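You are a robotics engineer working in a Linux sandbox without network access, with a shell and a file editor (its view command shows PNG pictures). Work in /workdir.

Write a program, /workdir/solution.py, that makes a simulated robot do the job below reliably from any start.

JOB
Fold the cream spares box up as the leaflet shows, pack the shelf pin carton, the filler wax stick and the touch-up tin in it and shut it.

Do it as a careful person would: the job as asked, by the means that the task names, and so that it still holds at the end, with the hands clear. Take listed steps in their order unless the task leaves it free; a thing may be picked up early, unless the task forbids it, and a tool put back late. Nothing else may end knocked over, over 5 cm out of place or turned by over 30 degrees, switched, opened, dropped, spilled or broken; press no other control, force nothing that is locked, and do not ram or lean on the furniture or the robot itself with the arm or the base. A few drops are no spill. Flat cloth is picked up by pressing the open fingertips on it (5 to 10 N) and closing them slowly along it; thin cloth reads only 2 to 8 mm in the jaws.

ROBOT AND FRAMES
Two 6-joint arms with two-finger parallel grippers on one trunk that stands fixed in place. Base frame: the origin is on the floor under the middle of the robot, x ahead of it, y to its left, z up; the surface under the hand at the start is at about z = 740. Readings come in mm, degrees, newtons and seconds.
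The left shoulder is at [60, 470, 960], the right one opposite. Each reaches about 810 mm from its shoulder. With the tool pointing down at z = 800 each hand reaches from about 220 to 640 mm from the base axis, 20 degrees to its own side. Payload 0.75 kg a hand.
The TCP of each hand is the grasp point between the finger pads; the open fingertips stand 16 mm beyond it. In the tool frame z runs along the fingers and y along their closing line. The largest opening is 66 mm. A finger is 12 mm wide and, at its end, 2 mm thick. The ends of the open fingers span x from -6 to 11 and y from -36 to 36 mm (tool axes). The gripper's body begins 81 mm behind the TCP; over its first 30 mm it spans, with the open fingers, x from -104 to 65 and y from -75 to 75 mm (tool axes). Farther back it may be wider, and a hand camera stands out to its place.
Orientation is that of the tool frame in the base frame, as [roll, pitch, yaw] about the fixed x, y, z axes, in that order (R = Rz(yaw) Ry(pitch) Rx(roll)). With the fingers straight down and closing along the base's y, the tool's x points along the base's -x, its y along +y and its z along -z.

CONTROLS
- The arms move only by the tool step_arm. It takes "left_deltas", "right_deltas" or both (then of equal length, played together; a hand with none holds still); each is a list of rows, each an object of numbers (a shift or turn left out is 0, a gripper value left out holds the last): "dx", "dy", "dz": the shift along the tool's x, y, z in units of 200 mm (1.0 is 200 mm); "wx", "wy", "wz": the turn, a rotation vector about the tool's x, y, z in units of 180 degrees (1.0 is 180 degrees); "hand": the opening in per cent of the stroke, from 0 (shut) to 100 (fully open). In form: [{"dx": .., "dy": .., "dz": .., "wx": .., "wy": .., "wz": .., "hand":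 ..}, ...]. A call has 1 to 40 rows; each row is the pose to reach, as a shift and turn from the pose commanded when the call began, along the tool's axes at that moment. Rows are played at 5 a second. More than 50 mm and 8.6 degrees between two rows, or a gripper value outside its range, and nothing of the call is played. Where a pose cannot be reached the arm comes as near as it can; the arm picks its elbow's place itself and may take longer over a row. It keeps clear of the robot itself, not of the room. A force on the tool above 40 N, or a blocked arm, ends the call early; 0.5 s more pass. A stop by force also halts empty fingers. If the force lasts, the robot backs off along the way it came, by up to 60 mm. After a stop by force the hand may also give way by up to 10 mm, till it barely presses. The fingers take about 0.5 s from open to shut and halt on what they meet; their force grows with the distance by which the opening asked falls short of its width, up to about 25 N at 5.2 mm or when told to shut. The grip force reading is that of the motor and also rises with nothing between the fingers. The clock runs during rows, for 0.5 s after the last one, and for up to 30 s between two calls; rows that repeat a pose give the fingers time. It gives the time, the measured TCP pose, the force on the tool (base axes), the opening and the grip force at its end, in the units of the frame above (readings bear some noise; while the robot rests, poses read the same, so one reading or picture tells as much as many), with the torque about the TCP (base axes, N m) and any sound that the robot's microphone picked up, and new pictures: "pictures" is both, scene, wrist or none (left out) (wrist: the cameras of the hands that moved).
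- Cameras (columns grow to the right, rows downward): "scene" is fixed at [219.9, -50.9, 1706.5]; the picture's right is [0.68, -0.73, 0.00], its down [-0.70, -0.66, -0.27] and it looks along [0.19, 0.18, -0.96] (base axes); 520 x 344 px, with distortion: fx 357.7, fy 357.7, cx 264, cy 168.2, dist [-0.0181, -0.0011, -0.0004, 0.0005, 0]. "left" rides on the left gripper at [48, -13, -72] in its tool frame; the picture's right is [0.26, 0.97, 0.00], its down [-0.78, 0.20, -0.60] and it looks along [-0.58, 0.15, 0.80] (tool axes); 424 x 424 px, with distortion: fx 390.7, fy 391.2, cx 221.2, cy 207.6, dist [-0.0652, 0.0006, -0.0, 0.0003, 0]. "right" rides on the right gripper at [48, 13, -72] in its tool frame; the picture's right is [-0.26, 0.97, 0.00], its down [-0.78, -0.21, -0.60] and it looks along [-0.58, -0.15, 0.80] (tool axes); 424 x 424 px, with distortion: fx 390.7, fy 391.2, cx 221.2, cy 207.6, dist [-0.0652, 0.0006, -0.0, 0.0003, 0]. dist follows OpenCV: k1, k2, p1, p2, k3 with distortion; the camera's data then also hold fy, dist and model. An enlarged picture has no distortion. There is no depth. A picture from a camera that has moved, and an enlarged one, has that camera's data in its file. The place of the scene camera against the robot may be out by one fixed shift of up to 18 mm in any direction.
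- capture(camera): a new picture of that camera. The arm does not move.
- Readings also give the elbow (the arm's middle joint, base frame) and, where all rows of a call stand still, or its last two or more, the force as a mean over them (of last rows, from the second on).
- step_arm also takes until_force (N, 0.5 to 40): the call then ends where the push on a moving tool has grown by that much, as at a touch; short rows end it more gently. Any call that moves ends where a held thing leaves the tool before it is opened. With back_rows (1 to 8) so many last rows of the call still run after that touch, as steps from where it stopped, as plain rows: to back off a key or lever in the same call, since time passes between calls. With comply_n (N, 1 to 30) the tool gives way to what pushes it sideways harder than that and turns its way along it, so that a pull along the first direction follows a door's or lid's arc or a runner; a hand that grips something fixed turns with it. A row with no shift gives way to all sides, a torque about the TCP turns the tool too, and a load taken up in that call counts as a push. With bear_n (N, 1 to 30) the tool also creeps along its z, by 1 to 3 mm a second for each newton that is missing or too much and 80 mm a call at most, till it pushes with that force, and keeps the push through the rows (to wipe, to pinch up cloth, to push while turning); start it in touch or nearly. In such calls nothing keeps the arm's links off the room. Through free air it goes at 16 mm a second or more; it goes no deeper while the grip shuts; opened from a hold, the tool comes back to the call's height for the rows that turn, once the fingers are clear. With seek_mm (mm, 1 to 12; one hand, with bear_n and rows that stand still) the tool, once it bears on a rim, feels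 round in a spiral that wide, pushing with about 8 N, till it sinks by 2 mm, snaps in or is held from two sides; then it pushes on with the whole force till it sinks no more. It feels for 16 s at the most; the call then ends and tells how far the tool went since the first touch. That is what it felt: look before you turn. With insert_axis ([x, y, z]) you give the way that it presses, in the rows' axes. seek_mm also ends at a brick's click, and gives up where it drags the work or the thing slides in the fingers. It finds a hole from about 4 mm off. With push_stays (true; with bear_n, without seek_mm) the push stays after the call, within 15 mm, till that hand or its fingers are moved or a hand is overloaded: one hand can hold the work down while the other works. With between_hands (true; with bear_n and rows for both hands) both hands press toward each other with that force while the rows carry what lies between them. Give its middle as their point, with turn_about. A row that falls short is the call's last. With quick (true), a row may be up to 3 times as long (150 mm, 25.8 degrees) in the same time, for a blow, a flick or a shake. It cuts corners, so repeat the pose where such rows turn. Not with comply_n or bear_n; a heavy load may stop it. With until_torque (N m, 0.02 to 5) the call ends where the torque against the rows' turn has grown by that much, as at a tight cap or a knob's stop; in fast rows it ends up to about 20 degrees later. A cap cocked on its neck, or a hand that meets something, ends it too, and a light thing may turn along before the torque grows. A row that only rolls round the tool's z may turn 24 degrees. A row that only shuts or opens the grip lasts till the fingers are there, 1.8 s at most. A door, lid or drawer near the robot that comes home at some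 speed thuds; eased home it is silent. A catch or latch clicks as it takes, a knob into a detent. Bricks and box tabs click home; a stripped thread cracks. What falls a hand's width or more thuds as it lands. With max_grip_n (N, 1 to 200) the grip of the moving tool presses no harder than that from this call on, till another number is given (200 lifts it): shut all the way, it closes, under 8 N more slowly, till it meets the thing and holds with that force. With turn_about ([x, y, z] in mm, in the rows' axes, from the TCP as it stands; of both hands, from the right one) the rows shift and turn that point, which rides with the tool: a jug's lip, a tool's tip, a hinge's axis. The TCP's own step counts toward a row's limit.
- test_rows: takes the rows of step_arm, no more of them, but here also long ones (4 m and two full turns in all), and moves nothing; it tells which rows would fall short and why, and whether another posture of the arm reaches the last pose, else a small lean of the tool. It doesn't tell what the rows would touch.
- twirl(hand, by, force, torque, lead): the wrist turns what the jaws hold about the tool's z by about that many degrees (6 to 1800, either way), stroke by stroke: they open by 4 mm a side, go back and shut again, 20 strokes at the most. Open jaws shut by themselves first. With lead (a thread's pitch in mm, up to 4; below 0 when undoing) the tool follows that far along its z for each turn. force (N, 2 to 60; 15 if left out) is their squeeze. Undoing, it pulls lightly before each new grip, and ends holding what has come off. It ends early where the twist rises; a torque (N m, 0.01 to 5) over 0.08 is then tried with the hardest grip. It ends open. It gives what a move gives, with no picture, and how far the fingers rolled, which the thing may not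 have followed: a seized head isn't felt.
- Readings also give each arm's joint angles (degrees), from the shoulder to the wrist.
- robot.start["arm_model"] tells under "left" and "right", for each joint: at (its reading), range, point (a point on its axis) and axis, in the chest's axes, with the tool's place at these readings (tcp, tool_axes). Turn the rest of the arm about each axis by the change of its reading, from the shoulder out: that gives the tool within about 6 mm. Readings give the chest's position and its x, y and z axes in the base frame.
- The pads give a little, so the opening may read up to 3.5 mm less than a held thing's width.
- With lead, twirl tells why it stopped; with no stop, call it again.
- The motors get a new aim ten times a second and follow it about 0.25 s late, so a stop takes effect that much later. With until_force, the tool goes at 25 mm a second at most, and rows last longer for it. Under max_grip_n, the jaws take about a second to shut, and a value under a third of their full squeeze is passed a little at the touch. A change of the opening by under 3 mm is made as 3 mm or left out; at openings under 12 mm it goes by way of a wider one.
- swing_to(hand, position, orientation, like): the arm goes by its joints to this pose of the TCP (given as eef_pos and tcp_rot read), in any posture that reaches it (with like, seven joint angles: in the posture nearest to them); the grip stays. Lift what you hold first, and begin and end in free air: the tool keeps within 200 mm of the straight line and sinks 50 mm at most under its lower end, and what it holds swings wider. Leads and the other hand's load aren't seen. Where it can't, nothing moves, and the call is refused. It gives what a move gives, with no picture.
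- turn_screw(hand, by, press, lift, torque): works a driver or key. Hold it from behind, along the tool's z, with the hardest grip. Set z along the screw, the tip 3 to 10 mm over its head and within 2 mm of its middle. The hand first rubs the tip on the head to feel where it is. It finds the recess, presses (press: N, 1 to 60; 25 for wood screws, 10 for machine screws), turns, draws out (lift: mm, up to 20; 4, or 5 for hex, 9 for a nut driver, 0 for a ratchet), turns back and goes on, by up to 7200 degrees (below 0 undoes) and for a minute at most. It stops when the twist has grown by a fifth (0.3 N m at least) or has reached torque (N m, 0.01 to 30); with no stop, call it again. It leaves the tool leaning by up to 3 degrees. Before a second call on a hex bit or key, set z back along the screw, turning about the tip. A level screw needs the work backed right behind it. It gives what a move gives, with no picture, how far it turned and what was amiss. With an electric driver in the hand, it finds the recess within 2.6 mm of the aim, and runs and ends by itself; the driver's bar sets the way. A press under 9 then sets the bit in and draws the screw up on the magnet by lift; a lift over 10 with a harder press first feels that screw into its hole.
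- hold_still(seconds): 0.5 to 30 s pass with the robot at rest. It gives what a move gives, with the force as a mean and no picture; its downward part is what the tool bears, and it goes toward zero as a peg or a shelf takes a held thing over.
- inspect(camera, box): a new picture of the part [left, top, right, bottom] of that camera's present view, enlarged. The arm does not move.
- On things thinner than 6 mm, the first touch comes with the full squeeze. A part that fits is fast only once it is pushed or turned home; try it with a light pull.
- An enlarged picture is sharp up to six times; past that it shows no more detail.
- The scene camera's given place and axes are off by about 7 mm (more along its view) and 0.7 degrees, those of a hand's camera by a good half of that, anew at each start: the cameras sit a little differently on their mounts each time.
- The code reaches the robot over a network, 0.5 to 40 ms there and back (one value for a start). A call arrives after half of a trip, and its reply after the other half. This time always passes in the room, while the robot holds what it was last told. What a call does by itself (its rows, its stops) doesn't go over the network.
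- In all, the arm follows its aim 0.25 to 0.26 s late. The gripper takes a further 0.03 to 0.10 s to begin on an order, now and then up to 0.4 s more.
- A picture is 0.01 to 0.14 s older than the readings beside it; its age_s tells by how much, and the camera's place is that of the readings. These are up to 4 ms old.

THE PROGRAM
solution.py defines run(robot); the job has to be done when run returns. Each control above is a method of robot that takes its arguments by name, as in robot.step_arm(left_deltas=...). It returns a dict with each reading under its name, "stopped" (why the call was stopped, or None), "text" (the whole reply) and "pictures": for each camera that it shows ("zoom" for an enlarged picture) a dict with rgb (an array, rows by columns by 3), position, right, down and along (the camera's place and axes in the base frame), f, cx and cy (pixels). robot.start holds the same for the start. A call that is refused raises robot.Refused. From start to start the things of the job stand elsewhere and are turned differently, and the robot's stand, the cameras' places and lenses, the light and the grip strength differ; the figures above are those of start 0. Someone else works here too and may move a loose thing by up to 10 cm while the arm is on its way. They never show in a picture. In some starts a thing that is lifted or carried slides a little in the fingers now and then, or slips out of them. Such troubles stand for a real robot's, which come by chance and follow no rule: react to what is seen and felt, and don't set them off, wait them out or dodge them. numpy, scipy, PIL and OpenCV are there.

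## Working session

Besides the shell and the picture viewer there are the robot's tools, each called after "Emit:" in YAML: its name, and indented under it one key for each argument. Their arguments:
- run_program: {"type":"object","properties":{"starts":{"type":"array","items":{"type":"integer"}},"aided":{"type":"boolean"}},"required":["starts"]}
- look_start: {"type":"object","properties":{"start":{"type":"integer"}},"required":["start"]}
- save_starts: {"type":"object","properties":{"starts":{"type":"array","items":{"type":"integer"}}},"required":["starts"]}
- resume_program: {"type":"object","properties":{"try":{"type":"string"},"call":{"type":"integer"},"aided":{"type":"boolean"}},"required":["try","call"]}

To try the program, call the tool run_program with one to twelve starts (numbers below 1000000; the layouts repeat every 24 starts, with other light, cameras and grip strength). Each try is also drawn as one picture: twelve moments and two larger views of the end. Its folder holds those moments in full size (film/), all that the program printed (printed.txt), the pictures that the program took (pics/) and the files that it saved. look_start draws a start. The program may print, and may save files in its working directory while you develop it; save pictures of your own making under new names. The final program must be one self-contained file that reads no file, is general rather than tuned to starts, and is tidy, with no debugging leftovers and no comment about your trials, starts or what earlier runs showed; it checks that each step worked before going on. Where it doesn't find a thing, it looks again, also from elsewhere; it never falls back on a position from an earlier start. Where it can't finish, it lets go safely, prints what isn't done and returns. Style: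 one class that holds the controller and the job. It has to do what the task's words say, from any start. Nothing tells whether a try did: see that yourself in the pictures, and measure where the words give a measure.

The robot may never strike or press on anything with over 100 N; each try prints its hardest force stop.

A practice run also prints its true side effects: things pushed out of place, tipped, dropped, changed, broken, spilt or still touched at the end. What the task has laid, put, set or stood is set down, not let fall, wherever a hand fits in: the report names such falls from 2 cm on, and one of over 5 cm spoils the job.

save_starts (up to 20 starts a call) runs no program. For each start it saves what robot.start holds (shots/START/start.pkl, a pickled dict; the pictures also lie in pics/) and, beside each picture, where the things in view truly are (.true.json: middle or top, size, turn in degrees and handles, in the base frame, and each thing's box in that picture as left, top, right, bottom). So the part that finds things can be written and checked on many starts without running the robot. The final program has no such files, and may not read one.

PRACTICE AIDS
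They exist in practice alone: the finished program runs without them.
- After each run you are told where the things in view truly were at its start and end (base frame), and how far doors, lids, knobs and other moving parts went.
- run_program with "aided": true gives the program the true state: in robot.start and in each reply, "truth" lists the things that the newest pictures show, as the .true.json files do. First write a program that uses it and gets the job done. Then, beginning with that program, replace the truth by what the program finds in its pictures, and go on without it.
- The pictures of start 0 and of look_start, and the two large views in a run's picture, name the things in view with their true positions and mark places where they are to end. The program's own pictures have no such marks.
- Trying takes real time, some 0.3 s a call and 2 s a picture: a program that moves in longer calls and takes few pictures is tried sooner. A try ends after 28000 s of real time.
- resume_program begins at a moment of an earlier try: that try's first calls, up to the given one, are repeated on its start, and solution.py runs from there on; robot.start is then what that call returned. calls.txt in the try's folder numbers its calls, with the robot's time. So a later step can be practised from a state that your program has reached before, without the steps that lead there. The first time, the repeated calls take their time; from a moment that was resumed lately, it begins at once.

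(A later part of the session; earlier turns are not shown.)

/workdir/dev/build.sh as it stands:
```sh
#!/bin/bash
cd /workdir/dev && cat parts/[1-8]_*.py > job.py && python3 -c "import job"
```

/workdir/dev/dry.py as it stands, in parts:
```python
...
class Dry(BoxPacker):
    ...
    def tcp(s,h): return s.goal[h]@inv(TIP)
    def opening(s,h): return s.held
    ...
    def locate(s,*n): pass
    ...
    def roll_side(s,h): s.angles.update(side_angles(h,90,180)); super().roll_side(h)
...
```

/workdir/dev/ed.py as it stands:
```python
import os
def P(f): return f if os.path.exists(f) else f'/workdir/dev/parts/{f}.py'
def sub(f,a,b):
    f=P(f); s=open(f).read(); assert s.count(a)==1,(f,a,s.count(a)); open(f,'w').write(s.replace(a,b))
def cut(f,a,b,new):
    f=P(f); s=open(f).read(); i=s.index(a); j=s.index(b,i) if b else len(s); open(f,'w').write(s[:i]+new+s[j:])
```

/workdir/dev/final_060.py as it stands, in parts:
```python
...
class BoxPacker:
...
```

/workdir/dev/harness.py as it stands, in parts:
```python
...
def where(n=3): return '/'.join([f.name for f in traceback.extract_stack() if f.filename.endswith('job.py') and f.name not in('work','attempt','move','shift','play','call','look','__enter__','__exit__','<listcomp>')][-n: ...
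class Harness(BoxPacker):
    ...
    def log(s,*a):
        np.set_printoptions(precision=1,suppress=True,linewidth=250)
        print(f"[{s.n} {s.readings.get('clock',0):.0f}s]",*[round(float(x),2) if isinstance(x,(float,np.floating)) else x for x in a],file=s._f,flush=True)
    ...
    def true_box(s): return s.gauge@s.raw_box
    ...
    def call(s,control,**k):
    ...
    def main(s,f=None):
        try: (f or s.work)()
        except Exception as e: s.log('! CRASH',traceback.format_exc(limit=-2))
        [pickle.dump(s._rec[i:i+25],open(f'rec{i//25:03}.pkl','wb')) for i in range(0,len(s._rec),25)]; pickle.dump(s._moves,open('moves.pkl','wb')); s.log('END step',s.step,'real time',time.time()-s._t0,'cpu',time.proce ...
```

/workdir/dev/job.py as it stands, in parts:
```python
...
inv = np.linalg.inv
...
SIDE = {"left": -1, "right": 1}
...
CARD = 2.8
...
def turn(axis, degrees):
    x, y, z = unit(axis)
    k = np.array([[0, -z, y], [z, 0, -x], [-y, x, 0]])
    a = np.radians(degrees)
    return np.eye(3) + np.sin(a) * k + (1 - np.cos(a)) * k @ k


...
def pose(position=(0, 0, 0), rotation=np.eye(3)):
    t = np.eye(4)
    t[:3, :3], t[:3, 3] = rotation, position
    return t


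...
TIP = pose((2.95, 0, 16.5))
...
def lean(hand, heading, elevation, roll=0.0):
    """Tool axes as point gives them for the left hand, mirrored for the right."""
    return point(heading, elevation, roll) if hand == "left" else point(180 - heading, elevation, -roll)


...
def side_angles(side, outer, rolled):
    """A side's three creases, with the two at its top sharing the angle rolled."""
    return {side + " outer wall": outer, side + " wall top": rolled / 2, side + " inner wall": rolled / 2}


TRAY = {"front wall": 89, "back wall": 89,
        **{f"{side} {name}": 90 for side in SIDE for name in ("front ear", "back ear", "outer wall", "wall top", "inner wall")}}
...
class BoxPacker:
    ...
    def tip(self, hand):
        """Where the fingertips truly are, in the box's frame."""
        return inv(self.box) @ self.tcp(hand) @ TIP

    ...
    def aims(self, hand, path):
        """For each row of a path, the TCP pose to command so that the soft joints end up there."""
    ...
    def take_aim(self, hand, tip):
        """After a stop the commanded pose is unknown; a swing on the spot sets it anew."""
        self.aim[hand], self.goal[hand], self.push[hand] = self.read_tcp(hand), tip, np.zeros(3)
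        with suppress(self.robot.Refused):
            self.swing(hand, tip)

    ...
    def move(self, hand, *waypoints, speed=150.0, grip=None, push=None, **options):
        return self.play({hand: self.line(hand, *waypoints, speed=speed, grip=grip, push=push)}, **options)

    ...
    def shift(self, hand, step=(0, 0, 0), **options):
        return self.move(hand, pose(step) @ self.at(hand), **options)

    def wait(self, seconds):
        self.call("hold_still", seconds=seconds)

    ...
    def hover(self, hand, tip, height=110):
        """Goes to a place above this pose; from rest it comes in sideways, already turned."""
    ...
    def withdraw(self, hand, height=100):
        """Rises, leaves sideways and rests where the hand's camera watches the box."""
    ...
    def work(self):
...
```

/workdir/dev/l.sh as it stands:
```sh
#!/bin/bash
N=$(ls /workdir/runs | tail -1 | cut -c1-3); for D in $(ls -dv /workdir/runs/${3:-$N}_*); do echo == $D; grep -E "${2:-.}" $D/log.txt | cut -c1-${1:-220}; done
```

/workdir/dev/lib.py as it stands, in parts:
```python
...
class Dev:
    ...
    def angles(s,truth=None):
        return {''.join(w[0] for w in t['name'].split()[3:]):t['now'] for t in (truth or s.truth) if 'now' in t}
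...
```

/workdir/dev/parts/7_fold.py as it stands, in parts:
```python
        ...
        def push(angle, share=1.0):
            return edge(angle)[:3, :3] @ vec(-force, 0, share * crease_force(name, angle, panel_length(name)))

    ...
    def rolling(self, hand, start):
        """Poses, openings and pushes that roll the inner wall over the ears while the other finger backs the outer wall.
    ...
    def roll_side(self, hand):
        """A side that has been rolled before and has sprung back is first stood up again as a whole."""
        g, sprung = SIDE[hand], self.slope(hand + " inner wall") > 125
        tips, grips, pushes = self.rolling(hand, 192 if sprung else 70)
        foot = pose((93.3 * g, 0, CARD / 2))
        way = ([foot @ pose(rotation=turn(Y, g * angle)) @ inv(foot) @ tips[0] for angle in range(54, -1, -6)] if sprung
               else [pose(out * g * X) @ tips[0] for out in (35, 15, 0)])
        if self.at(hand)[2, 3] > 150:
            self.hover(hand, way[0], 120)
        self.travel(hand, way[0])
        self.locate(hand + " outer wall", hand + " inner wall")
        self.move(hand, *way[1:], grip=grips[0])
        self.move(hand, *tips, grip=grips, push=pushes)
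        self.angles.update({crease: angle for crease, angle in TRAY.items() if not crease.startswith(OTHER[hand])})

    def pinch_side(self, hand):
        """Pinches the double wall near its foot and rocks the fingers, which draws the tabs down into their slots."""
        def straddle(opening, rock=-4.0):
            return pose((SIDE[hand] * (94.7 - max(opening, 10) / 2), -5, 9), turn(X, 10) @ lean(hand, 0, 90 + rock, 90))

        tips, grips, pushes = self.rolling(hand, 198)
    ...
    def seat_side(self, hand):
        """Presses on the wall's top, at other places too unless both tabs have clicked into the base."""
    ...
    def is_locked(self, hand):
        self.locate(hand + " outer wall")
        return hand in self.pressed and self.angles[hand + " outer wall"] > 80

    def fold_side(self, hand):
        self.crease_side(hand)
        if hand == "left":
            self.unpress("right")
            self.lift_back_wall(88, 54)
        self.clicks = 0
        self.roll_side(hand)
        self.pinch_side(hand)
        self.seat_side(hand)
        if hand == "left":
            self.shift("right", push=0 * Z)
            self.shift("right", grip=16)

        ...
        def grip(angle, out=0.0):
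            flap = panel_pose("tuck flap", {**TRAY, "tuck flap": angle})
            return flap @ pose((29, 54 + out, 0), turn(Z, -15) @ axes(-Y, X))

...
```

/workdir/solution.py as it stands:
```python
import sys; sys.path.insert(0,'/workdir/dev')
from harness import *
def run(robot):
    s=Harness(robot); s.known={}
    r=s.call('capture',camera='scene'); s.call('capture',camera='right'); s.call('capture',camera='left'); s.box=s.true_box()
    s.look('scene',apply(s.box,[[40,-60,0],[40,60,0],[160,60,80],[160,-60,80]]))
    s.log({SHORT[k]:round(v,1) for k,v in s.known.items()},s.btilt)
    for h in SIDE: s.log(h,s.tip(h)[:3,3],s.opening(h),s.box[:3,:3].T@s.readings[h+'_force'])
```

```bash
cd /workdir/dev && cat ../runs/05[79]_*/log.txt | grep "roll_side/locate" | sed 's/.*\]//' | tr '\n' ';'; echo; cat ../runs/05[79]_*/log.txt | grep -E "fold_side/roll_side.* w (2[0-9]|3[0-9])" | sed 's/.* w //' | cut -c1-26 | tr '\n' ';'
python3 - <<'EOF'
from ed import *
cut('7_fold','''        g, sprung = SIDE[hand], self.slope''','''        self.move(hand, *way[1:], grip=grips[0])''','''        self.locate(hand + " outer wall", hand + " inner wall")
        g, sprung = SIDE[hand], self.angles[hand + " wall top"] + self.angles[hand + " inner wall"] > 70
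        tips, grips, pushes = self.rolling(hand, 192 if sprung else 70)
        if sprung:
            foot = pose((93.3 * g, 0, CARD / 2))
            way = [foot @ pose(rotation=turn(Y, g * angle)) @ inv(foot) @ tips[0] for angle in range(54, -1, -6)]
        else:
            way = [pose(out * g * X) @ tips[0] for out in (35, 15, 0)]
        self.hover(hand, way[0], way[0][2, 3] + 40 * sprung)
''')
sub('7_fold','''        self.move(hand, *way[1:], grip=grips[0])
        self.move(hand, *tips, grip=grips, push=pushes)
        self.angles.update''','''        self.move(hand, *way, grip=grips[0])
        self.move(hand, *tips, grip=grips, push=pushes)
        self.angles.update''')
sub('7_fold','''        return hand in self.pressed and self.angles[hand + " outer wall"] > 80
''','''        if self.angles[hand + " outer wall"] < 80:
            self.clicks = 0
            self.pressed.discard(hand)
        return hand in self.pressed
''')
sub('7_fold','''        self.clicks = 0
        self.roll_side(hand)''','''        self.roll_side(hand)''')
EOF
./build.sh; sed -n 1,60p dry.py
```

```text
 LO=52/51 LI=18/11; RO=50/51 RI=22/13; LO=49/50 LI=21/13; RO=51/50 RI=18/20; LO=51/50 LI=21/18; RO=51/50 RI=20/20; LO=57/50 LI=9/8; RO=51/51 RI=17/18; LO=56/50 LI=10/9; RO=51/50 RI=22/21; LO=49/51 LI=22/16; RO=48/50 RI=24/20; RO=89/90 RI=90/101; LO=49/50 LI=20/16; RO=50/50 RI=21/19; LO=51/51 LI=20/7; RO=52/51 RI=18/7; FW=92/85 LO=52/50 LI=17/14; RO=49/51 RI=22/14; LO=54/50 LI=10/9; RO=49/51 RI=22/9; LO=48/51 LI=24/18; RO=57/50 RI=8/20; FW=74/84 LO=50/51 LI=20/12; RO=50/51 RI=21/12; LO=51/51 LI=16/13; RO=49/51 RI=25/13; LO=52/51 LI=17/14; RO=50/50 RI=24/20; FW=94/85 LO=50/51 LI=17/14; RO=51/51 RI=22/18; LO=50/51 LI=21/15; RO=49/50 RI=22/18; LO=42/51 LI=34/11; RO=49/51 RI=22/13; LO=53/51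 LI=16/9; RO=49/50 RI=20/15; LO=52/50 LI=17/11; RO=50/51 RI=20/13; LO=50/51 LI=22/13; RO=48/50 RI=24/19;
28.3 LI=58 LT=93 LO=89 LFE;29.4 RO=90 RT=98 RI=51 RFE;29.2 LI=52 LBE=94 LT=99 LO;28.9 RBE=92 RO=90 RT=98 RI;29.1 LI=53 LT=99 LO=90 LFE;29.8 RO=89 RT=98 RFE=90 RI;28.4 LBE=93 LI=52 LO=90 LF;29.2 RT=99 RI=51 RO=90 RBE;26.8 LI=54 LT=99 LBE=94 LO;27.8 RO=88 RFE=91 RT=83 RI;29.9 LT=94 LI=56 LBE=92 LO;27.7 RBE=92 RO=90 RT=98 RI;29.5;29.2 LI=52 LT=99 LFE=94 LO;29.5 RBE=91 RO=90 RT=99 RI;29.2 LI=60 LT=91 LBE=94 LF;29.2 RBE=94 RO=90 RT=99 RI;29.5 LFE=92 LO=90 LT=96 LI;27.6 RO=90 RT=99 RI=53 RBE;27.3 LFE=92 LT=98 LI=54 LO;29.7 RBE=94 RO=90 RT=99 RI;29.4 LI=65 LT=88 LO=89 LBE;29.2 RO=89 RT=98 RI=55 RFE;29.2 LI=58 LT=93 LO=89 LFE;29.2 RFE=93 RO=90 RT=99 RI;29.0 LBE=93 LI=56 LT=95 LO;28.0 RT=99 RI=53 RO=90 RFE;29.2 LFE=93 LT=94 LO=90 LI;29.2 RFE=89 RO=89 RT=94 RI;29.3 LI=57 LT=94 LO=90 LFE;27.6 RO=90 RT=99 RI=54 RFE;29.3 LBE=92 LT=90 LI=62 LO;29.8 RO=89 RFE=90 RT=98 RI;29.8 LI=58 LT=94 LO=90 LFE;29.2 RBE=92 RO=90 RT=98 RI;29.4 LBE=90 LI=61 LFE=90 L;30.9 RO=90 RT=99 RI=53 RFE;29.4 LI=56 LBE=91 LT=95 LO;28.3 RFE=92 RO=90 RT=98 RB;29.4 LI=60 LT=90 LBE=94 LO;29.4 RO=89 RT=98 RI=52 RFE;"""Dry run without the simulator: clearance and reach along every move."""
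import os,sys,json,glob,traceback
from clear import *
from harness import where
class R:
    class Refused(Exception): pass
class Dry(BoxPacker):
    def __init__(s,n,limit):
        import pickle; r=R(); r.start=pickle.load(open(f'/workdir/shots/{n}/start.pkl','rb')); super().__init__(r); s.limit=limit
        t={x['name']:x for x in json.load(open(f'/workdir/shots/{n}/pics/000_scene.true.json'))['things']}
        f=lambda x:pose((*x['centre'][:2],740),turn(Z,x['yaw'])); s.box=f(t['cream spares box']); s.things={k:f(t[k]) for k in THINGS}; s.far=apply(s.box,BLANK_EDGES[:,0])[:,0].max()+40; s.out={}; s.on=False; s.held=0
    def check(s,goal,grip):
        if not s.on: return
        for k,v in clearances({h:inv(s.box)@goal[h] for h in SIDE},{h:int(grip[h]/6)*6 for h in SIDE},s.angles,s.box,s.limit).items():
            d=s.out.setdefault(where(),{}); d[k]=min(v,d.get(k,99))
    def swing(s,h,tip):
        a,b=solve(h,s.goal[h]@inv(TIP)),solve(h,tip@inv(TIP))
        for k in np.linspace(0,1,9): s.check({**s.goal,h:forward(h,a+k*(b-a))@TIP},s.grip)
        s.goal[h]=tip
    def play(s,paths,**k):
        N=max(map(len,paths.values()))
        for i in sorted({*range(1,N,2),N-1}):
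            for h,p in paths.items(): s.goal[h],s.push[h],s.grip[h]=p[min(i,len(p)-1)]
            s.check(s.goal,s.grip)
    def tcp(s,h): return s.goal[h]@inv(TIP)
    def opening(s,h): return s.held
    def wait(s,t): pass
    def survey(s):
        for h in SIDE: s.park(h)
        s.on=True; s.tint['scene']=1
    def locate(s,*n): pass
    def find_thing(s,n): s.held=THINGS[n][0][1]
    def has_stayed(s,n,h): s.held=THINGS[n][0][1]; return True
    def free_spots(s,p): return p
    def pinch(s,h,n): s.shift(h,grip=0)
    def is_packed(s,n): return norm(s.thing(n)[:2,3])<80
    def is_tucked_in(s,a=60): return s.angles['lid']>70
    def carry(s,n,h,a,o,e): s.plans=getattr(s,'plans',[])+[f"{n.split()[-1]}>{(s.box@e)[:2,3].round().astype(int).tolist() if abs(e[0,3])>99 else h[0]}"]; super().carry(n,h,a,o,e)
    def pry(s,h,n,*a): super().pry(h,n,*a); s.angles[n]=20
    def sweep(s,h,n,*a):
        super().sweep(h,n,*a); s.angles.update({h+' outer wall':50} if 'inner' in n else {n:88,'left front ear':-19,'right front ear':-19} if n=='front wall' else {n:100 if 'front' in n else 90})
    def crease_back_wall(s): super().crease_back_wall(); s.angles['back wall']=int(os.environ.get('BW',44))
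    def roll_side(s,h): s.angles.update(side_angles(h,90,180)); super().roll_side(h)
    def pinch_side(s,h): s.held=9; s.clicks+=2; super().pinch_side(h)
    def crease_tuck(s): super().crease_tuck(); s.angles['tuck flap']=64
    def crease_wing(s,h): s.angles[h+' lid wing']=90; super().crease_wing(h)
    def is_bent(s,n,a):
        if n=='lid' and a<70: s.angles.update({'lid':90,'tuck flap':90})
        return s.angles[n]>a
    def steps(s): return super().steps()
if __name__=='__main__':
    only=sys.argv[2] if len(sys.argv)>2 else ''
    for n in eval(sys.argv[1]):
        d=Dry(n,int(sys.argv[3]) if len(sys.argv)>3 else 5)
        if only:
            c=d.check; d.check=lambda *a:c(*a) if re.search(only,where(9)) else None
        import io,contextlib; o=io.StringIO()
        with contextlib.redirect_stdout(o): d.work()
        print(n,*getattr(d,"plans",[]),o.getvalue().replace('The box is folded, packed and shut.','').strip()[:150])
        for k,v in d.out.items(): print('  ',k,' '.join(f'{a}={b}' for a,b in v.items()))
```

```bash
cd /workdir/dev && python3 - <<'EOF'
from ed import *
sub('dry.py',"""    def roll_side(s,h): s.angles.update(side_angles(h,90,180)); super().roll_side(h)
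    def pinch_side(s,h): s.held=9; s.clicks+=2; super().pinch_side(h)""","""    def roll_side(s,h):
        if os.environ.get('SPRUNG'): s.withdraw(h); s.angles.update(side_angles(h,52,106))
        super().roll_side(h)
    def move(s,h,*w,**k):
        if len(w)>2 and where(1)=='roll_side': s.angles.update(side_angles(h,90,180))
        super().move(h,*w,**k)
    def pinch_side(s,h): s.held=9; super().pinch_side(h); s.clicks+=2""")
EOF
python3 dry.py '[18]' 'roll_side|pinch_side' 12; SPRUNG=1 python3 dry.py '[18]' 'roll_side|pinch_side' 12
cat > res_side.py <<'EOF'
import sys; sys.path.insert(0,'/workdir/dev')
from harness import *
class H(Harness):
    stop_after=15; tries=1
    def move(s,h,*w,grip=None,push=None,**k):
        if len(w)>6 and where(1) in('roll_side','pinch_side'):
            for i in range(0,len(w),3): super().move(h,*w[i:i+3],grip=grip[i:i+3] if np.ndim(grip) else grip,push=None if push is None else push[i:i+3],**k)
        else: super().move(h,*w,grip=grip,push=push,**k)
    def prep(s):
        s.call('capture',camera='scene'); s.box=s.true_box(); s.angles.update(s.known); s.pressed={'left'}; s.step=14; s.clicks=0
        for h in SIDE:
            s.grip[h]=0. if s.opening(h)<12 else s.opening(h)
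            if h=='left' and s.tip(h)[2,3]<10: s.push[h]=-18*Z; s.goal[h]=s.tcp(h)@TIP; s.aim[h]=next(s.aims(h,[(s.goal[h],s.push[h],0)]))[0]
            else: s.take_aim(h,s.tcp(h)@TIP)
    def go(s):
        s.prep(); z=s.tip('right')[2,3]
        if z>150: s.angles.update(TRAY); return s.work()
        if z>50: s.roll_side('right')
        s.pinch_side('right'); s.seat_side('right')
def run(robot):
    h=H(robot); h.main(h.go)
EOF
cp res_side.py ../solution.py
```

```text
18 carton>[330, 340] stick>[490, 340] tin>[330, -340] carton>l stick>l tin>r 
   fold_side/roll_side/hover r.d405-tuck flap=6 r.finger-right front ear=0 l.cam-left lid wing=11 l.finger-left inner wall=11
   roll_side/hover/travel r.d405-tuck flap=6 r.finger-right front ear=0 l.cam-left lid wing=11 l.finger-left inner wall=11
   fold_side/roll_side r.d405-tuck flap=6 r.finger-right front ear=0 l.finger-left wall top=3 l.finger-left outer wall=1 l.cam-left lid wing=11 l.finger-left inner wall=11 r.finger-right outer wall=1 l.d405-r.rail=11
   fold_side/pinch_side l.finger-left outer wall=-1 r.d405-tuck flap=3 r.finger-right front ear=-1 l.finger-left inner wall=-1 l.finger-left front ear=-1 l.finger-left wall top=4 l.cam-left lid wing=11 r.finger-right outer wall=0 l.d405-r.rail=11 r.finger-right inner wall=3
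18 carton>[330, 340] stick>[490, 340] tin>[330, -340] carton>l stick>l tin>r 
   fold_side/roll_side/hover r.d405-tuck flap=6 r.finger-right front ear=0 l.cam-left lid wing=11 l.finger-left inner wall=11
   fold_side/roll_side r.d405-tuck flap=6 r.finger-right front ear=0 l.q6=4 l.finger-left wall top=6 l.finger-left outer wall=1 l.cam-left lid wing=11 l.finger-left inner wall=11 r.q6=4 r.finger-right outer wall=1 l.d405-r.rail=11
   fold_side/pinch_side l.finger-left outer wall=-1 r.d405-tuck flap=3 r.finger-right front ear=-1 l.finger-left inner wall=-1 l.finger-left front ear=-1 l.finger-left wall top=4 l.cam-left lid wing=11 r.finger-right outer wall=0 l.d405-r.rail=11 r.finger-right inner wall=3
```

Emit:
resume_program:
  try: "060_start250"
  call: 592
  aided: true

```text
start 250: the program ran to its end; ended at 1005 s after 60 calls; force stops 0; side effects: sp box is still touched; sp box right inner is still touched; sp box front is still touched; picture: runs/066_start250/film.png
truly, at the start (base frame, mm): cream spares box middle [333.0, 141.0, 741.0], turned -110.0 degrees; shelf pin carton middle [327.0, 438.0, 749.0], turned 164.0 degrees; cream spares box inside top [337.0, 139.0, 743.0], turned -110.0 degrees; filler wax stick middle [455.0, 389.0, 748.0], turned -88.0 degrees; touch-up tin middle [430.0, -120.0, 750.0], turned -75.0 degrees; cream spares box left inner wall middle [400.0, 320.0, 741.0], turned to 0.0 degrees (shut 90.0, open 0.0); cream spares box left wall top middle [388.0, 289.0, 741.0], turned to 0.0 degrees (shut 90.0, open 0.0); cream spares box right wall top middle [279.0, -8.0, 741.0], turned to 0.0 degrees (shut 90.0, open 0.0); cream spares box left front ear middle [295.0, 276.0, 741.0], turned to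 -0.0 degrees (shut 90.0, open 0.0); cream spares box right outer wall middle [290.0, 24.0, 741.0], turned to -0.0 degrees (shut 90.0, open 0.0); cream spares box right inner wall middle [267.0, -39.0, 741.0], turned to 0.0 degrees (shut 90.0, open 0.0); cream spares box left outer wall middle [376.0, 257.0, 741.0], turned to -0.0 degrees (shut 90.0, open 0.0); cream spares box right back ear middle [372.0, 5.0, 741.0], turned to 0.0 degrees (shut 90.0, open 0.0); cream spares box right front ear middle [216.0, 63.0, 741.0], turned to -0.0 degrees (shut 90.0, open 0.0); cream spares box left back ear middle [451.0, 218.0, 741.0], turned to 0.0 degrees (shut 90.0, open 0.0); cream spares box right lid wing middle [455.0, -16.0, 741.0], turned to 0.0 degrees (shut 90.0, open 0.0)
truly, at the end (base frame, mm): cream spares box middle [352.0, 5.0, 741.0], turned -93.0 degrees; shelf pin carton middle [327.0, 438.0, 749.0], turned 164.0 degrees; filler wax stick middle [455.0, 389.0, 748.0], turned -88.0 degrees; touch-up tin middle [491.0, -292.0, 750.0], turned -83.0 degrees; cream spares box right inner wall middle [347.0, -107.0, 802.0], turned to 74.2 degrees (shut 90.0, open 0.0); cream spares box left inner wall middle [356.0, 91.0, 773.0], turned to 91.4 degrees (shut 90.0, open 0.0); cream spares box front wall middle [298.0, 7.0, 772.0], turned to 88.2 degrees (shut 90.0, open 0.0); cream spares box left outer wall middle [357.0, 98.0, 772.0], turned to 89.5 degrees (shut 90.0, open 0.0); cream spares box right front ear middle [317.0, -81.0, 771.0], turned to 97.5 degrees (shut 90.0, open 0.0); cream spares box left wall top middle [357.0, 95.0, 803.0], turned to 88.0 degrees (shut 90.0, open 0.0); cream spares box back wall middle [408.0, 2.0, 772.0], turned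 to 87.7 degrees (shut 90.0, open 0.0); cream spares box right wall top middle [346.0, -134.0, 786.0], turned to 38.6 degrees (shut 90.0, open 0.0); cream spares box right outer wall middle [347.0, -111.0, 762.0], turned to 42.6 degrees (shut 90.0, open 0.0); cream spares box right back ear middle [380.0, -83.0, 772.0], turned to 98.6 degrees (shut 90.0, open 0.0); cream spares box right lid wing middle [406.0, -102.0, 855.0], turned to 0.0 degrees (shut 90.0, open 0.0); cream spares box lid middle [411.0, 2.0, 855.0], turned to -0.2 degrees (shut 90.0, open 0.0)
truly, parts that move: cream spares box left inner wall turns from 90 (shut) to 0 (open) degrees: 0 at the start, 0 to 91.4 on the way, 91.4 at the end; cream spares box left wall top turns from 90 (shut) to 0 (open) degrees: 0 at the start, 0 to 88 on the way, 88 at the end; cream spares box right wall top turns from 90 (shut) to 0 (open) degrees: 0 at the start, 0 to 65.8 on the way, 38.6 at the end; cream spares box left front ear turns from 90 (shut) to 0 (open) degrees: -0 at the start, -0 to -0 on the way, -0 at the end; cream spares box right outer wall turns from 90 (shut) to 0 (open) degrees: -0 at the start, -0 to 90.5 on the way, 42.6 at the end; cream spares box right inner wall turns from 90 (shut) to 0 (open) degrees: 0 at the start, 0 to 124.6 on the way, 74.2 at the end; cream spares box left outer wall turns from 90 (shut) to 0 (open) degrees: -0 at the start, -0 to 89.5 on the way, 89.5 at the end; cream spares box right back ear turns from 90 (shut) to 0 (open) degrees: 0 at the start, 0 to 98.6 on the way, 98.6 at the end
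```

```bash
cd /workdir/dev && ./l.sh 200 | head -50
```

```text
== /workdir/runs/066_start250
[124 916s] resumed /workdir/runs/064_start250/ck_124_s15_953.6_366.pkl 916.4_346
[127 918s]  . pinch_side r [78.8 -5.   9.9] e [1.1 0.  0.9] F [1 0 4] w 32.5 RT=29 RI=125
[128 920s]  . pinch_side r [90.1 -4.6  7.1] e [ 0.4  0.4 -1.9] F [-8  3 -8] w 8.4 RT=56 RO=90 RI=123
[130 923s]  . pinch_side r [90.3 -4.7  6.8] e [ 0.6  0.3 -2.2] F [-10   6   2] w 8.4
[131 924s]  . pinch_side r [91.  -4.6  5.7] e [ 1.3  0.4 -3.3] F [ 4 -2 13] w 8.8 RT=62 RI=118
[132 926s]  . pinch_side r [91.2 -4.6  6. ] e [ 1.5  0.4 -3. ] F [ 5 -3  3] w 8.8
[133 927s]  . pinch_side r [90.7 -4.7  6. ] e [ 1.   0.3 -3. ] F [ 3 -1  2] w 23.8 RT=55
[134 929s]  . pinch_side r [76.5 -8.1 50.3] e [ 2.4  0.3 -3.2] F [-5  3 -3] w 40.2 RT=36 RI=80
[135 930s]  . pinch_side r [78.9 -7.6 43. ] e [ 4.7  1.  -2.7] F [ 6 -2  2] w 39.9 RT=41 RO=86 RI=88
[136 932s]  . pinch_side r [80.8 -8.7 30.4] e [ 4.4  0.1 -3.7] F [ 5 -3  2] w 36.4 RT=44 RO=87 RI=101
[137 933s]  . pinch_side r [82.  -8.8 23.6] e [ 2.9  0.2 -3.1] F [ 4 -2  2] w 31.5 RT=47 RI=107
[138 934s]  . pinch_side r [79.  -5.3  8.9] e [ 1.3 -0.3 -0.1] F [-1  0  3] w 33.6 RT=46 RI=108
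[139 935s]  . pinch_side r [90.1 -3.9  5.9] e [ 0.4  1.1 -3.1] F [-8  6 -2] w 8.4 RT=56 RO=90 RI=123
[141 938s]  . pinch_side r [90.1 -4.   5.6] e [ 0.4  1.  -3.4] F [-11   6   0] w 8.4
[142 940s]  . pinch_side r [91.3 -4.2  4.5] e [ 1.6  0.8 -4.5] F [ 6 -2 13] w 8.8 RT=62 RI=117
[143 942s]  . pinch_side r [91.4 -4.3  4.8] e [ 1.7  0.7 -4.2] F [0 0 0] w 8.8
[144 942s]  . pinch_side r [91.2 -4.5  4.8] e [ 1.5  0.5 -4.2] F [0 1 0] w 23.8 RT=56
[145 944s]  . pinch_side r [76.5 -7.2 50.8] e [ 2.5  1.2 -2.7] F [-5  4 -4] w 39.9 RT=37 RI=79
[146 945s]  . pinch_side r [78.5 -6.7 42.5] e [ 4.2  1.8 -3.3] F [ 7 -3  2] w 39.9 RT=42 RO=86 RI=88
[147 946s]  . pinch_side r [80.  -8.9 31. ] e [ 3.6 -0.1 -3.1] F [ 4 -3  3] w 36.8 RT=44 RI=99
[148 948s]  . pinch_side r [82.7 -8.8 23.8] e [ 3.6  0.2 -3. ] F [ 6 -2  2] w 31.1 RT=48 RO=88 RI=106
[149 949s]  . pinch_side r [78.6 -4.7  9.2] e [0.9 0.3 0.2] F [ 1 -1  4] w 34.3
[150 950s]  . pinch_side r [90.7 -3.5  6.7] e [ 1.   1.5 -2.3] F [-9  5 -1] w 8.4 RT=56 RO=90 RI=123
[152 953s]  . pinch_side r [90.6 -3.5  6.5] e [ 0.9  1.5 -2.5] F [-13   7   2] w 8.4
[153 955s]  . pinch_side r [91.6 -4.   5.8] e [ 1.9  1.  -3.2] F [ 5 -2 13] w 8.8 RT=65 RI=115
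[154 956s]  . pinch_side r [91.8 -4.   6. ] e [ 2.1  1.  -3. ] F [ 2 -1  2] w 8.8
[155 957s]  . pinch_side r [90.9 -4.8  5.9] e [ 1.2  0.2 -3.1] F [ 1 -1  0] w 23.8 RT=58
[156 959s]  . pinch_side r [76.1 -8.1 50.2] e [ 2.1  0.3 -3.2] F [-6  4 -4] w 40.2 RT=38 RI=78
[157 960s]  . pinch_side r [77.7 -8.  42. ] e [ 3.5  0.6 -3.8] F [ 6 -3  3] w 40.2 RT=43 RO=88 RI=86
[158 961s]  . pinch_side r [80.1 -8.8 32.1] e [ 3.7  0.  -2. ] F [ 5 -2  1] w 36.0 RT=46 RO=86 RI=97
[159 962s]  . pinch_side r [83.1 -8.8 22.9] e [ 4.1  0.2 -3.8] F [ 6 -3  2] w 30.4 RT=50 RO=88 RI=106
[160 963s]  . pinch_side r [79.3 -5.3  9.8] e [ 1.6 -0.3  0.8] F [ 1 -1  4] w 33.9
[161 964s]  . pinch_side r [90.9 -3.5  5.6] e [ 1.2  1.5 -3.4] F [-8  6 -5] w 8.4 RT=57 RO=90 RI=122
[163 967s]  . pinch_side r [90.8 -3.8  5.2] e [ 1.1  1.2 -3.8] F [-12   8   1] w 8.4
[164 969s]  . pinch_side r [92.2 -4.1  4.4] e [ 2.5  0.9 -4.6] F [ 5  0 12] w 8.8 RT=66 RI=114
[165 971s]  . pinch_side r [92.4 -4.1  4.7] e [ 2.7  0.9 -4.3] F [2 1 0] w 8.8
[166 972s]  . pinch_side r [91.7 -4.8  4.7] e [ 2.   0.2 -4.3] F [ 0  0 -1] w 23.8 RT=59
[167 973s]  . seat_side/press/hover r [89.5 -7.9 84.5] e [-0.2 -2.9 -0.5] F [-1 -1 -4] w 23.4 RT=37 RO=52 RI=71
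[168 978s]  . press/hover/travel r [ 88.  -21.8  85.5] e [-0.   0.2  0.5] F [-7  4 -3] w 23.4
[169 979s]  . seat_side/press r [ 87.8 -22.3  74.6] e [-0.2 -0.3 -0.4] F [0 1 4] w 0.0 RI=72
[170 981s]  . seat_side/press r [ 88.7 -22.8  63.6] e [ 0.7 -0.8 -1.4] F [-1  1  9] w 0.0 RT=40 RO=49 RI=81
[171 983s]  . seat_side/press r [ 88.5 -22.7  63.2] e [ 0.5 -0.7 -1.8] F [ 0 -1 21] w 0.0
[172 986s]  . seat_side/unpress r [ 87.7 -22.   76.2] e [-0.3 -0.   1.2] F [-1  1 -4] w 0.0 RI=72
[173 986s]  . seat_side/press/hover r [ 86.7 -23.7  86.2] e [-1.3 -1.7  1.2] F [ 0  1 -3] w 0.0 RI=70
[174 987s]  . press/hover/travel r [ 87.7 -11.2  84.9] e [-0.3 -1.2 -0.1] F [ 6 -4  1] w 0.0
[175 988s]  . seat_side/press r [ 87.4 -10.2  76.2] e [-0.6 -0.2  1.2] F [-1  1  2] w 0.0 RI=73
[176 990s]  . seat_side/press r [ 88.  -10.5  64.4] e [-0.  -0.5 -0.7] F [-1  0 12] w 0.0 RT=40 RO=44 RI=83
[177 992s]  . seat_side/press r [ 87.5 -10.5  63.8] e [-0.5 -0.5 -1.2] F [-3  1 25] w 0.0 RT=38 RI=85 RBE=94 RFE=94
[178 995s]  . seat_side/unpress r [ 87.6 -10.4  75.7] e [-0.4 -0.4  0.7] F [-1 -1 -3] w 0.0 RI=74 RBE=96
```

Emit:
resume_program:
  try: "060_start250"
  call: 590
  aided: true

```text
start 250: the program ran to its end; ended at 946 s after 26 calls; force stops 0; side effects: sp box is still touched; sp box front is still touched; picture: runs/067_start250/film.png
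truly, at the start (base frame, mm): cream spares box middle [333.0, 141.0, 741.0], turned -110.0 degrees; shelf pin carton middle [327.0, 438.0, 749.0], turned 164.0 degrees; cream spares box inside top [337.0, 139.0, 743.0], turned -110.0 degrees; filler wax stick middle [455.0, 389.0, 748.0], turned -88.0 degrees; touch-up tin middle [430.0, -120.0, 750.0], turned -75.0 degrees; cream spares box left inner wall middle [400.0, 320.0, 741.0], turned to 0.0 degrees (shut 90.0, open 0.0); cream spares box left wall top middle [388.0, 289.0, 741.0], turned to 0.0 degrees (shut 90.0, open 0.0); cream spares box right wall top middle [279.0, -8.0, 741.0], turned to 0.0 degrees (shut 90.0, open 0.0); cream spares box left front ear middle [295.0, 276.0, 741.0], turned to -0.0 degrees (shut 90.0, open 0.0); cream spares box right outer wall middle [290.0, 24.0, 741.0], turned to -0.0 degrees (shut 90.0, open 0.0); cream spares box right inner wall middle [267.0, -39.0, 741.0], turned to 0.0 degrees (shut 90.0, open 0.0); cream spares box left outer wall middle [376.0, 257.0, 741.0], turned to -0.0 degrees (shut 90.0, open 0.0); cream spares box right back ear middle [372.0, 5.0, 741.0], turned to 0.0 degrees (shut 90.0, open 0.0); cream spares box right front ear middle [216.0, 63.0, 741.0], turned to -0.0 degrees (shut 90.0, open 0.0); cream spares box left back ear middle [451.0, 218.0, 741.0], turned to 0.0 degrees (shut 90.0, open 0.0); cream spares box right lid wing middle [455.0, -16.0, 741.0], turned to 0.0 degrees (shut 90.0, open 0.0)
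truly, at the end (base frame, mm): cream spares box middle [354.0, 6.0, 741.0], turned -92.0 degrees; shelf pin carton middle [327.0, 438.0, 749.0], turned 164.0 degrees; cream spares box inside top [358.0, 6.0, 743.0], turned -92.0 degrees; filler wax stick middle [455.0, 389.0, 748.0], turned -88.0 degrees; touch-up tin middle [491.0, -292.0, 750.0], turned -83.0 degrees; cream spares box right wall top middle [351.0, -84.0, 803.0], turned to 87.6 degrees (shut 90.0, open 0.0); cream spares box left inner wall middle [357.0, 92.0, 773.0], turned to 91.4 degrees (shut 90.0, open 0.0); cream spares box front wall middle [299.0, 8.0, 772.0], turned to 88.3 degrees (shut 90.0, open 0.0); cream spares box left outer wall middle [357.0, 99.0, 772.0], turned to 89.5 degrees (shut 90.0, open 0.0); cream spares box right front ear middle [320.0, -83.0, 771.0], turned to 89.8 degrees (shut 90.0, open 0.0); cream spares box right inner wall middle [351.0, -81.0, 773.0], turned to 91.7 degrees (shut 90.0, open 0.0); cream spares box right outer wall middle [351.0, -88.0, 772.0], turned to 89.6 degrees (shut 90.0, open 0.0); cream spares box left wall top middle [357.0, 96.0, 803.0], turned to 88.0 degrees (shut 90.0, open 0.0); cream spares box back wall middle [408.0, 4.0, 772.0], turned to 89.4 degrees (shut 90.0, open 0.0); cream spares box right back ear middle [382.0, -85.0, 771.0], turned to 89.9 degrees (shut 90.0, open 0.0); cream spares box right lid wing middle [406.0, -100.0, 855.0], turned to 0.0 degrees (shut 90.0, open 0.0)
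truly, parts that move: cream spares box left inner wall turns from 90 (shut) to 0 (open) degrees: 0 at the start, 0 to 91.4 on the way, 91.4 at the end; cream spares box left wall top turns from 90 (shut) to 0 (open) degrees: 0 at the start, 0 to 88 on the way, 88 at the end; cream spares box right wall top turns from 90 (shut) to 0 (open) degrees: 0 at the start, -0.1 to 98 on the way, 87.6 at the end; cream spares box left front ear turns from 90 (shut) to 0 (open) degrees: -0 at the start, -0 to 89.5 on the way, 89.5 at the end; cream spares box right outer wall turns from 90 (shut) to 0 (open) degrees: -0 at the start, -0 to 90.6 on the way, 89.6 at the end; cream spares box right inner wall turns from 90 (shut) to 0 (open) degrees: 0 at the start, 0 to 107.6 on the way, 91.7 at the end; cream spares box left outer wall turns from 90 (shut) to 0 (open) degrees: -0 at the start, -0 to 89.5 on the way, 89.5 at the end; cream spares box right back ear turns from 90 (shut) to 0 (open) degrees: 0 at the start, 0 to 96.2 on the way, 89.9 at the end
```

```bash
cd /workdir/dev && ./l.sh 200 | head -32
```

```text
== /workdir/runs/067_start250
[124 909s] resumed /workdir/runs/064_start250/ck_124_s15_953.6_366.pkl 908.9_346
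[127 910s]   V roll_side/locate mis=0.006 [ 0.  1. -0.] RO=48/50 RI=24/20
[128 912s]  . roll_side/hover/travel r [190.5  -9.6  78.3] e [-0.5 -0.6 -0.6] F [ 3 -4  2] w 0.0
[129 913s]  . roll_side r [156.6  -8.   77.8] e [ 0.6  1.  -1.1] F [ 4 -3  2] w 0.0 RO=55
[130 914s]  . roll_side r [141.6  -7.9  90.6] e [ 1.1  0.6 -2.4] F [ 5 -2  0] w 28.0 RO=68
[131 916s]  . roll_side r [106.5  -7.8  93.5] e [ 1.   0.1 -0.2] F [ 6 -3  0] w 61.9 RT=6 RO=90 RI=27
[132 917s]  . roll_side r [90.  -7.4 81.1] e [ 1.4  0.5 -0.7] F [ 7 -3  2] w 61.9 RT=19 RI=44 RFE=96
[133 918s]  . roll_side r [74.1 -7.5 62.6] e [ 1.1  0.7 -1. ] F [ 6 -2  4] w 48.6 RT=43 RI=49 RBE=96
[134 919s]  . roll_side r [72.  -7.4 49.5] e [ 0.8  0.9 -1.7] F [ 6 -2  4] w 45.8 RT=61
[135 921s]  . roll_side r [75.2 -8.4 36.8] e [ 1.8  0.2 -2.9] F [ 4 -2  2] w 42.7 RT=80
[136 922s]  . roll_side r [79.4 -8.3 27.7] e [ 2.1  0.6 -1.9] F [ 6 -2  4] w 35.3 RT=97 RBE=92 RFE=93
[137 923s]  . roll_side r [80.5 -8.7 24.6] e [ 1.4  0.3 -2.1] F [ 4 -3  3] w 31.1 RI=53 RBE=90 RFE=90
[138 924s]  . pinch_side r [79.  -6.2  9.6] e [ 1.3 -1.2  0.6] F [ 0 -1  4] w 33.2 RI=58
[139 925s]  . pinch_side r [90.3 -5.9  9.9] e [ 0.6 -0.9  0.9] F [-7  4 -2] w 8.8 RT=72 RI=108
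[141 928s]  . pinch_side r [90.1 -5.9  9.7] e [ 0.4 -0.9  0.7] F [-4  2  9] w 8.4
[142 930s] ! text: pinch_side ['heard: click, click']
[142 930s]  . pinch_side r [91.  -5.9  8.6] e [ 1.3 -0.9 -0.4] F [ 8 -4 19] w 8.8 RT=81 RI=100
[143 932s]  . pinch_side r [91.1 -5.9  8.8] e [ 1.4 -0.9 -0.2] F [ 6 -3  5] w 8.8
[144 933s]  . pinch_side r [90.  -5.4  9. ] e [ 0.3 -0.4  0. ] F [ 3 -1  2] w 23.8 RI=98
[145 934s]  . seat_side/press/hover r [90.4 -7.1 84.1] e [ 0.7 -2.1 -0.9] F [ 0 -1 -4] w 23.8
[146 938s]  . press/hover/travel r [ 88.2 -21.2  85.4] e [0.2 0.8 0.4] F [-7  4 -2] w 23.8 BW=89
[147 940s]  . seat_side/press r [ 87.3 -22.   75.1] e [-0.7  0.   0.1] F [-1  1  2] w 0.0
[148 942s]  . seat_side/press r [ 87.3 -22.6  63.6] e [-0.7 -0.6 -1.5] F [-4  1 13] w 0.0 RT=84 RI=95
[149 944s]  . seat_side/press r [ 87.9 -22.5  63.1] e [-0.1 -0.5 -1.9] F [ 1  1 23] w 0.0 RT=88 RI=93
[150 946s]  . seat_side/unpress r [ 86.9 -21.9  75.4] e [-1.1  0.1  0.4] F [ 0  1 -3] w 0.0
[150 946s] END step 14 real time 64.72 cpu 2.11
```

```bash
cd /workdir/dev && cat res_side.py > ../solution.py && cat >> ../solution.py <<'EOF'
import final_060
class H(H):
    def move(s,*a,**k): Harness.move(s,*a,**k)
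    def travel(s,*a): pass
    def go(s):
        s.prep(); final_060.BoxPacker.roll_side(s,'right')
EOF
```

```text
(no output)
```

Emit:
resume_program:
  try: "060_start250"
  call: 590
  aided: true

```text
start 250: the program ran to its end; ended at 918 s after 5 calls; force stops 0; side effects: sp box is still touched; sp box right inner is still touched; picture: runs/068_start250/film.png
truly, at the start (base frame, mm): cream spares box middle [333.0, 141.0, 741.0], turned -110.0 degrees; shelf pin carton middle [327.0, 438.0, 749.0], turned 164.0 degrees; cream spares box inside top [337.0, 139.0, 743.0], turned -110.0 degrees; filler wax stick middle [455.0, 389.0, 748.0], turned -88.0 degrees; touch-up tin middle [430.0, -120.0, 750.0], turned -75.0 degrees; cream spares box left inner wall middle [400.0, 320.0, 741.0], turned to 0.0 degrees (shut 90.0, open 0.0); cream spares box left wall top middle [388.0, 289.0, 741.0], turned to 0.0 degrees (shut 90.0, open 0.0); cream spares box right wall top middle [279.0, -8.0, 741.0], turned to 0.0 degrees (shut 90.0, open 0.0); cream spares box left front ear middle [295.0, 276.0, 741.0], turned to -0.0 degrees (shut 90.0, open 0.0); cream spares box right outer wall middle [290.0, 24.0, 741.0], turned to -0.0 degrees (shut 90.0, open 0.0); cream spares box right inner wall middle [267.0, -39.0, 741.0], turned to 0.0 degrees (shut 90.0, open 0.0); cream spares box left outer wall middle [376.0, 257.0, 741.0], turned to -0.0 degrees (shut 90.0, open 0.0); cream spares box right back ear middle [372.0, 5.0, 741.0], turned to 0.0 degrees (shut 90.0, open 0.0); cream spares box right front ear middle [216.0, 63.0, 741.0], turned to -0.0 degrees (shut 90.0, open 0.0); cream spares box left back ear middle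 [451.0, 218.0, 741.0], turned to 0.0 degrees (shut 90.0, open 0.0); cream spares box right lid wing middle [455.0, -16.0, 741.0], turned to 0.0 degrees (shut 90.0, open 0.0)
truly, at the end (base frame, mm): cream spares box middle [354.0, 6.0, 741.0], turned -92.0 degrees; shelf pin carton middle [327.0, 438.0, 749.0], turned 164.0 degrees; cream spares box inside top [358.0, 6.0, 743.0], turned -92.0 degrees; filler wax stick middle [455.0, 389.0, 748.0], turned -88.0 degrees; touch-up tin middle [491.0, -292.0, 750.0], turned -83.0 degrees; cream spares box right inner wall middle [352.0, -67.0, 776.0], turned to 61.0 degrees (shut 90.0, open 0.0); cream spares box right outer wall middle [351.0, -88.0, 772.0], turned to 88.7 degrees (shut 90.0, open 0.0); cream spares box right wall top middle [351.0, -85.0, 803.0], turned to 91.1 degrees (shut 90.0, open 0.0); cream spares box right front ear middle [320.0, -83.0, 771.0], turned to 90.3 degrees (shut 90.0, open 0.0); cream spares box right back ear middle [383.0, -85.0, 772.0], turned to 90.1 degrees (shut 90.0, open 0.0); cream spares box left inner wall middle [357.0, 92.0, 773.0], turned to 91.3 degrees (shut 90.0, open 0.0); cream spares box front wall middle [299.0, 8.0, 772.0], turned to 88.0 degrees (shut 90.0, open 0.0); cream spares box left outer wall middle [357.0, 99.0, 772.0], turned to 89.5 degrees (shut 90.0, open 0.0); cream spares box left wall top middle [357.0, 96.0, 803.0], turned to 88.0 degrees (shut 90.0, open 0.0); cream spares box back wall middle [409.0, 4.0, 772.0], turned to 87.3 degrees (shut 90.0, open 0.0); cream spares box right lid wing middle [410.0, -100.0, 855.0], turned to 0.0 degrees (shut 90.0, open 0.0)
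truly, parts that move: cream spares box left inner wall turns from 90 (shut) to 0 (open) degrees: 0 at the start, 0 to 91.3 on the way, 91.3 at the end; cream spares box left wall top turns from 90 (shut) to 0 (open) degrees: 0 at the start, 0 to 88 on the way, 88 at the end; cream spares box right wall top turns from 90 (shut) to 0 (open) degrees: 0 at the start, 0 to 91.1 on the way, 91.1 at the end; cream spares box left front ear turns from 90 (shut) to 0 (open) degrees: -0 at the start, -0 to -0 on the way, -0 at the end; cream spares box right outer wall turns from 90 (shut) to 0 (open) degrees: -0 at the start, -0 to 88.7 on the way, 88.7 at the end; cream spares box right inner wall turns from 90 (shut) to 0 (open) degrees: 0 at the start, 0 to 61 on the way, 61 at the end; cream spares box left outer wall turns from 90 (shut) to 0 (open) degrees: -0 at the start, -0 to 89.5 on the way, 89.5 at the end; cream spares box right back ear turns from 90 (shut) to 0 (open) degrees: 0 at the start, 0 to 90.1 on the way, 90.1 at the end
```

```bash
cd /workdir/dev && ./l.sh 200 | head -32
```

```text
== /workdir/runs/068_start250
[124 909s] resumed /workdir/runs/064_start250/ck_124_s15_953.6_366.pkl 908.9_346
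[127 910s]   V locate mis=0.003 [-0.   0.5  0.2] RO=48/50 RI=24/20
[128 912s]  .  r [157.2  -8.5  82.8] e [ 0.3  0.6 -1. ] F [ 5 -3  1] w 61.9 RO=68 RI=22
[129 918s]  .  r [82.8 -7.6 29.1] e [ 2.8  1.4 -1.1] F [ 5 -2  4] w 29.7 RT=91 RO=89 RI=61 RFE=90
[129 918s] END step 14 real time 17.23 cpu 1.91
```

```bash
cd /workdir/dev && cat res_side.py > ../solution.py && cat >> ../solution.py <<'EOF'
class H(H):
    def go(s):
        s.prep(); hand='right'
        def st(o,rock=-4.,w=9): return pose((94.7-max(o,10)/2,-5,w),turn(X,10)@lean(hand,0,90+rock,90))
        for g,p in ((12,16),(16,22),(20,26)):
            s.log('==',g,p)
            s.move(hand,st(24,0,24),grip=[24],push=0*Z,speed=40)
            s.move(hand,st(14,0,24),st(0,-4,24),grip=[14,0],max_grip_n=g); s.wait(1)
            s.shift(hand,push=-p/2*Z)
            s.move(hand,st(0,-4,24-p/2),push=-p*.75*Z,speed=8)
            s.move(hand,*[st(0,r,24-p/2) for r in np.linspace(-2.5,9,8)])
            s.shift(hand,push=0*Z); s.shift(hand,grip=24,max_grip_n=200)
            if s.clicks: break
EOF
```

```text
(no output)
```

Emit:
resume_program:
  try: "060_start250"
  call: 592
  aided: true

```text
start 250: the program ran to its end; ended at 955 s after 26 calls; force stops 0; side effects: sp box is still touched; sp box right inner is still touched; picture: runs/069_start250/film.png
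truly, at the start (base frame, mm): cream spares box middle [333.0, 141.0, 741.0], turned -110.0 degrees; shelf pin carton middle [327.0, 438.0, 749.0], turned 164.0 degrees; cream spares box inside top [337.0, 139.0, 743.0], turned -110.0 degrees; filler wax stick middle [455.0, 389.0, 748.0], turned -88.0 degrees; touch-up tin middle [430.0, -120.0, 750.0], turned -75.0 degrees; cream spares box left inner wall middle [400.0, 320.0, 741.0], turned to 0.0 degrees (shut 90.0, open 0.0); cream spares box left wall top middle [388.0, 289.0, 741.0], turned to 0.0 degrees (shut 90.0, open 0.0); cream spares box right wall top middle [279.0, -8.0, 741.0], turned to 0.0 degrees (shut 90.0, open 0.0); cream spares box left front ear middle [295.0, 276.0, 741.0], turned to -0.0 degrees (shut 90.0, open 0.0); cream spares box right outer wall middle [290.0, 24.0, 741.0], turned to -0.0 degrees (shut 90.0, open 0.0); cream spares box right inner wall middle [267.0, -39.0, 741.0], turned to 0.0 degrees (shut 90.0, open 0.0); cream spares box left outer wall middle [376.0, 257.0, 741.0], turned to -0.0 degrees (shut 90.0, open 0.0); cream spares box right back ear middle [372.0, 5.0, 741.0], turned to 0.0 degrees (shut 90.0, open 0.0); cream spares box right front ear middle [216.0, 63.0, 741.0], turned to -0.0 degrees (shut 90.0, open 0.0); cream spares box left back ear middle [451.0, 218.0, 741.0], turned to 0.0 degrees (shut 90.0, open 0.0); cream spares box right lid wing middle [455.0, -16.0, 741.0], turned to 0.0 degrees (shut 90.0, open 0.0)
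truly, at the end (base frame, mm): cream spares box middle [354.0, 6.0, 741.0], turned -92.0 degrees; shelf pin carton middle [327.0, 438.0, 749.0], turned 164.0 degrees; cream spares box inside top [358.0, 6.0, 743.0], turned -92.0 degrees; filler wax stick middle [455.0, 389.0, 748.0], turned -88.0 degrees; touch-up tin middle [491.0, -292.0, 750.0], turned -83.0 degrees; cream spares box right inner wall middle [351.0, -77.0, 777.0], turned to 115.5 degrees (shut 90.0, open 0.0); cream spares box right outer wall middle [351.0, -87.0, 772.0], turned to 89.8 degrees (shut 90.0, open 0.0); cream spares box right front ear middle [320.0, -83.0, 771.0], turned to 90.0 degrees (shut 90.0, open 0.0); cream spares box right wall top middle [351.0, -85.0, 805.0], turned to 54.1 degrees (shut 90.0, open 0.0); cream spares box right back ear middle [383.0, -85.0, 772.0], turned to 90.0 degrees (shut 90.0, open 0.0); cream spares box left inner wall middle [357.0, 92.0, 773.0], turned to 91.3 degrees (shut 90.0, open 0.0); cream spares box front wall middle [299.0, 8.0, 772.0], turned to 88.3 degrees (shut 90.0, open 0.0); cream spares box left outer wall middle [357.0, 99.0, 772.0], turned to 89.5 degrees (shut 90.0, open 0.0); cream spares box left wall top middle [357.0, 96.0, 803.0], turned to 88.0 degrees (shut 90.0, open 0.0); cream spares box back wall middle [409.0, 4.0, 772.0], turned to 87.6 degrees (shut 90.0, open 0.0); cream spares box right lid wing middle [410.0, -100.0, 855.0], turned to 0.0 degrees (shut 90.0, open 0.0)
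truly, parts that move: cream spares box left inner wall turns from 90 (shut) to 0 (open) degrees: 0 at the start, 0 to 91.3 on the way, 91.3 at the end; cream spares box left wall top turns from 90 (shut) to 0 (open) degrees: 0 at the start, 0 to 88 on the way, 88 at the end; cream spares box right wall top turns from 90 (shut) to 0 (open) degrees: 0 at the start, 0 to 62.1 on the way, 54.1 at the end; cream spares box left front ear turns from 90 (shut) to 0 (open) degrees: -0 at the start, -0 to -0 on the way, -0 at the end; cream spares box right outer wall turns from 90 (shut) to 0 (open) degrees: -0 at the start, -0 to 90.5 on the way, 89.8 at the end; cream spares box right inner wall turns from 90 (shut) to 0 (open) degrees: 0 at the start, 0 to 130.7 on the way, 115.5 at the end; cream spares box left outer wall turns from 90 (shut) to 0 (open) degrees: -0 at the start, -0 to 89.5 on the way, 89.5 at the end; cream spares box right back ear turns from 90 (shut) to 0 (open) degrees: 0 at the start, 0 to 90.7 on the way, 90 at the end
```

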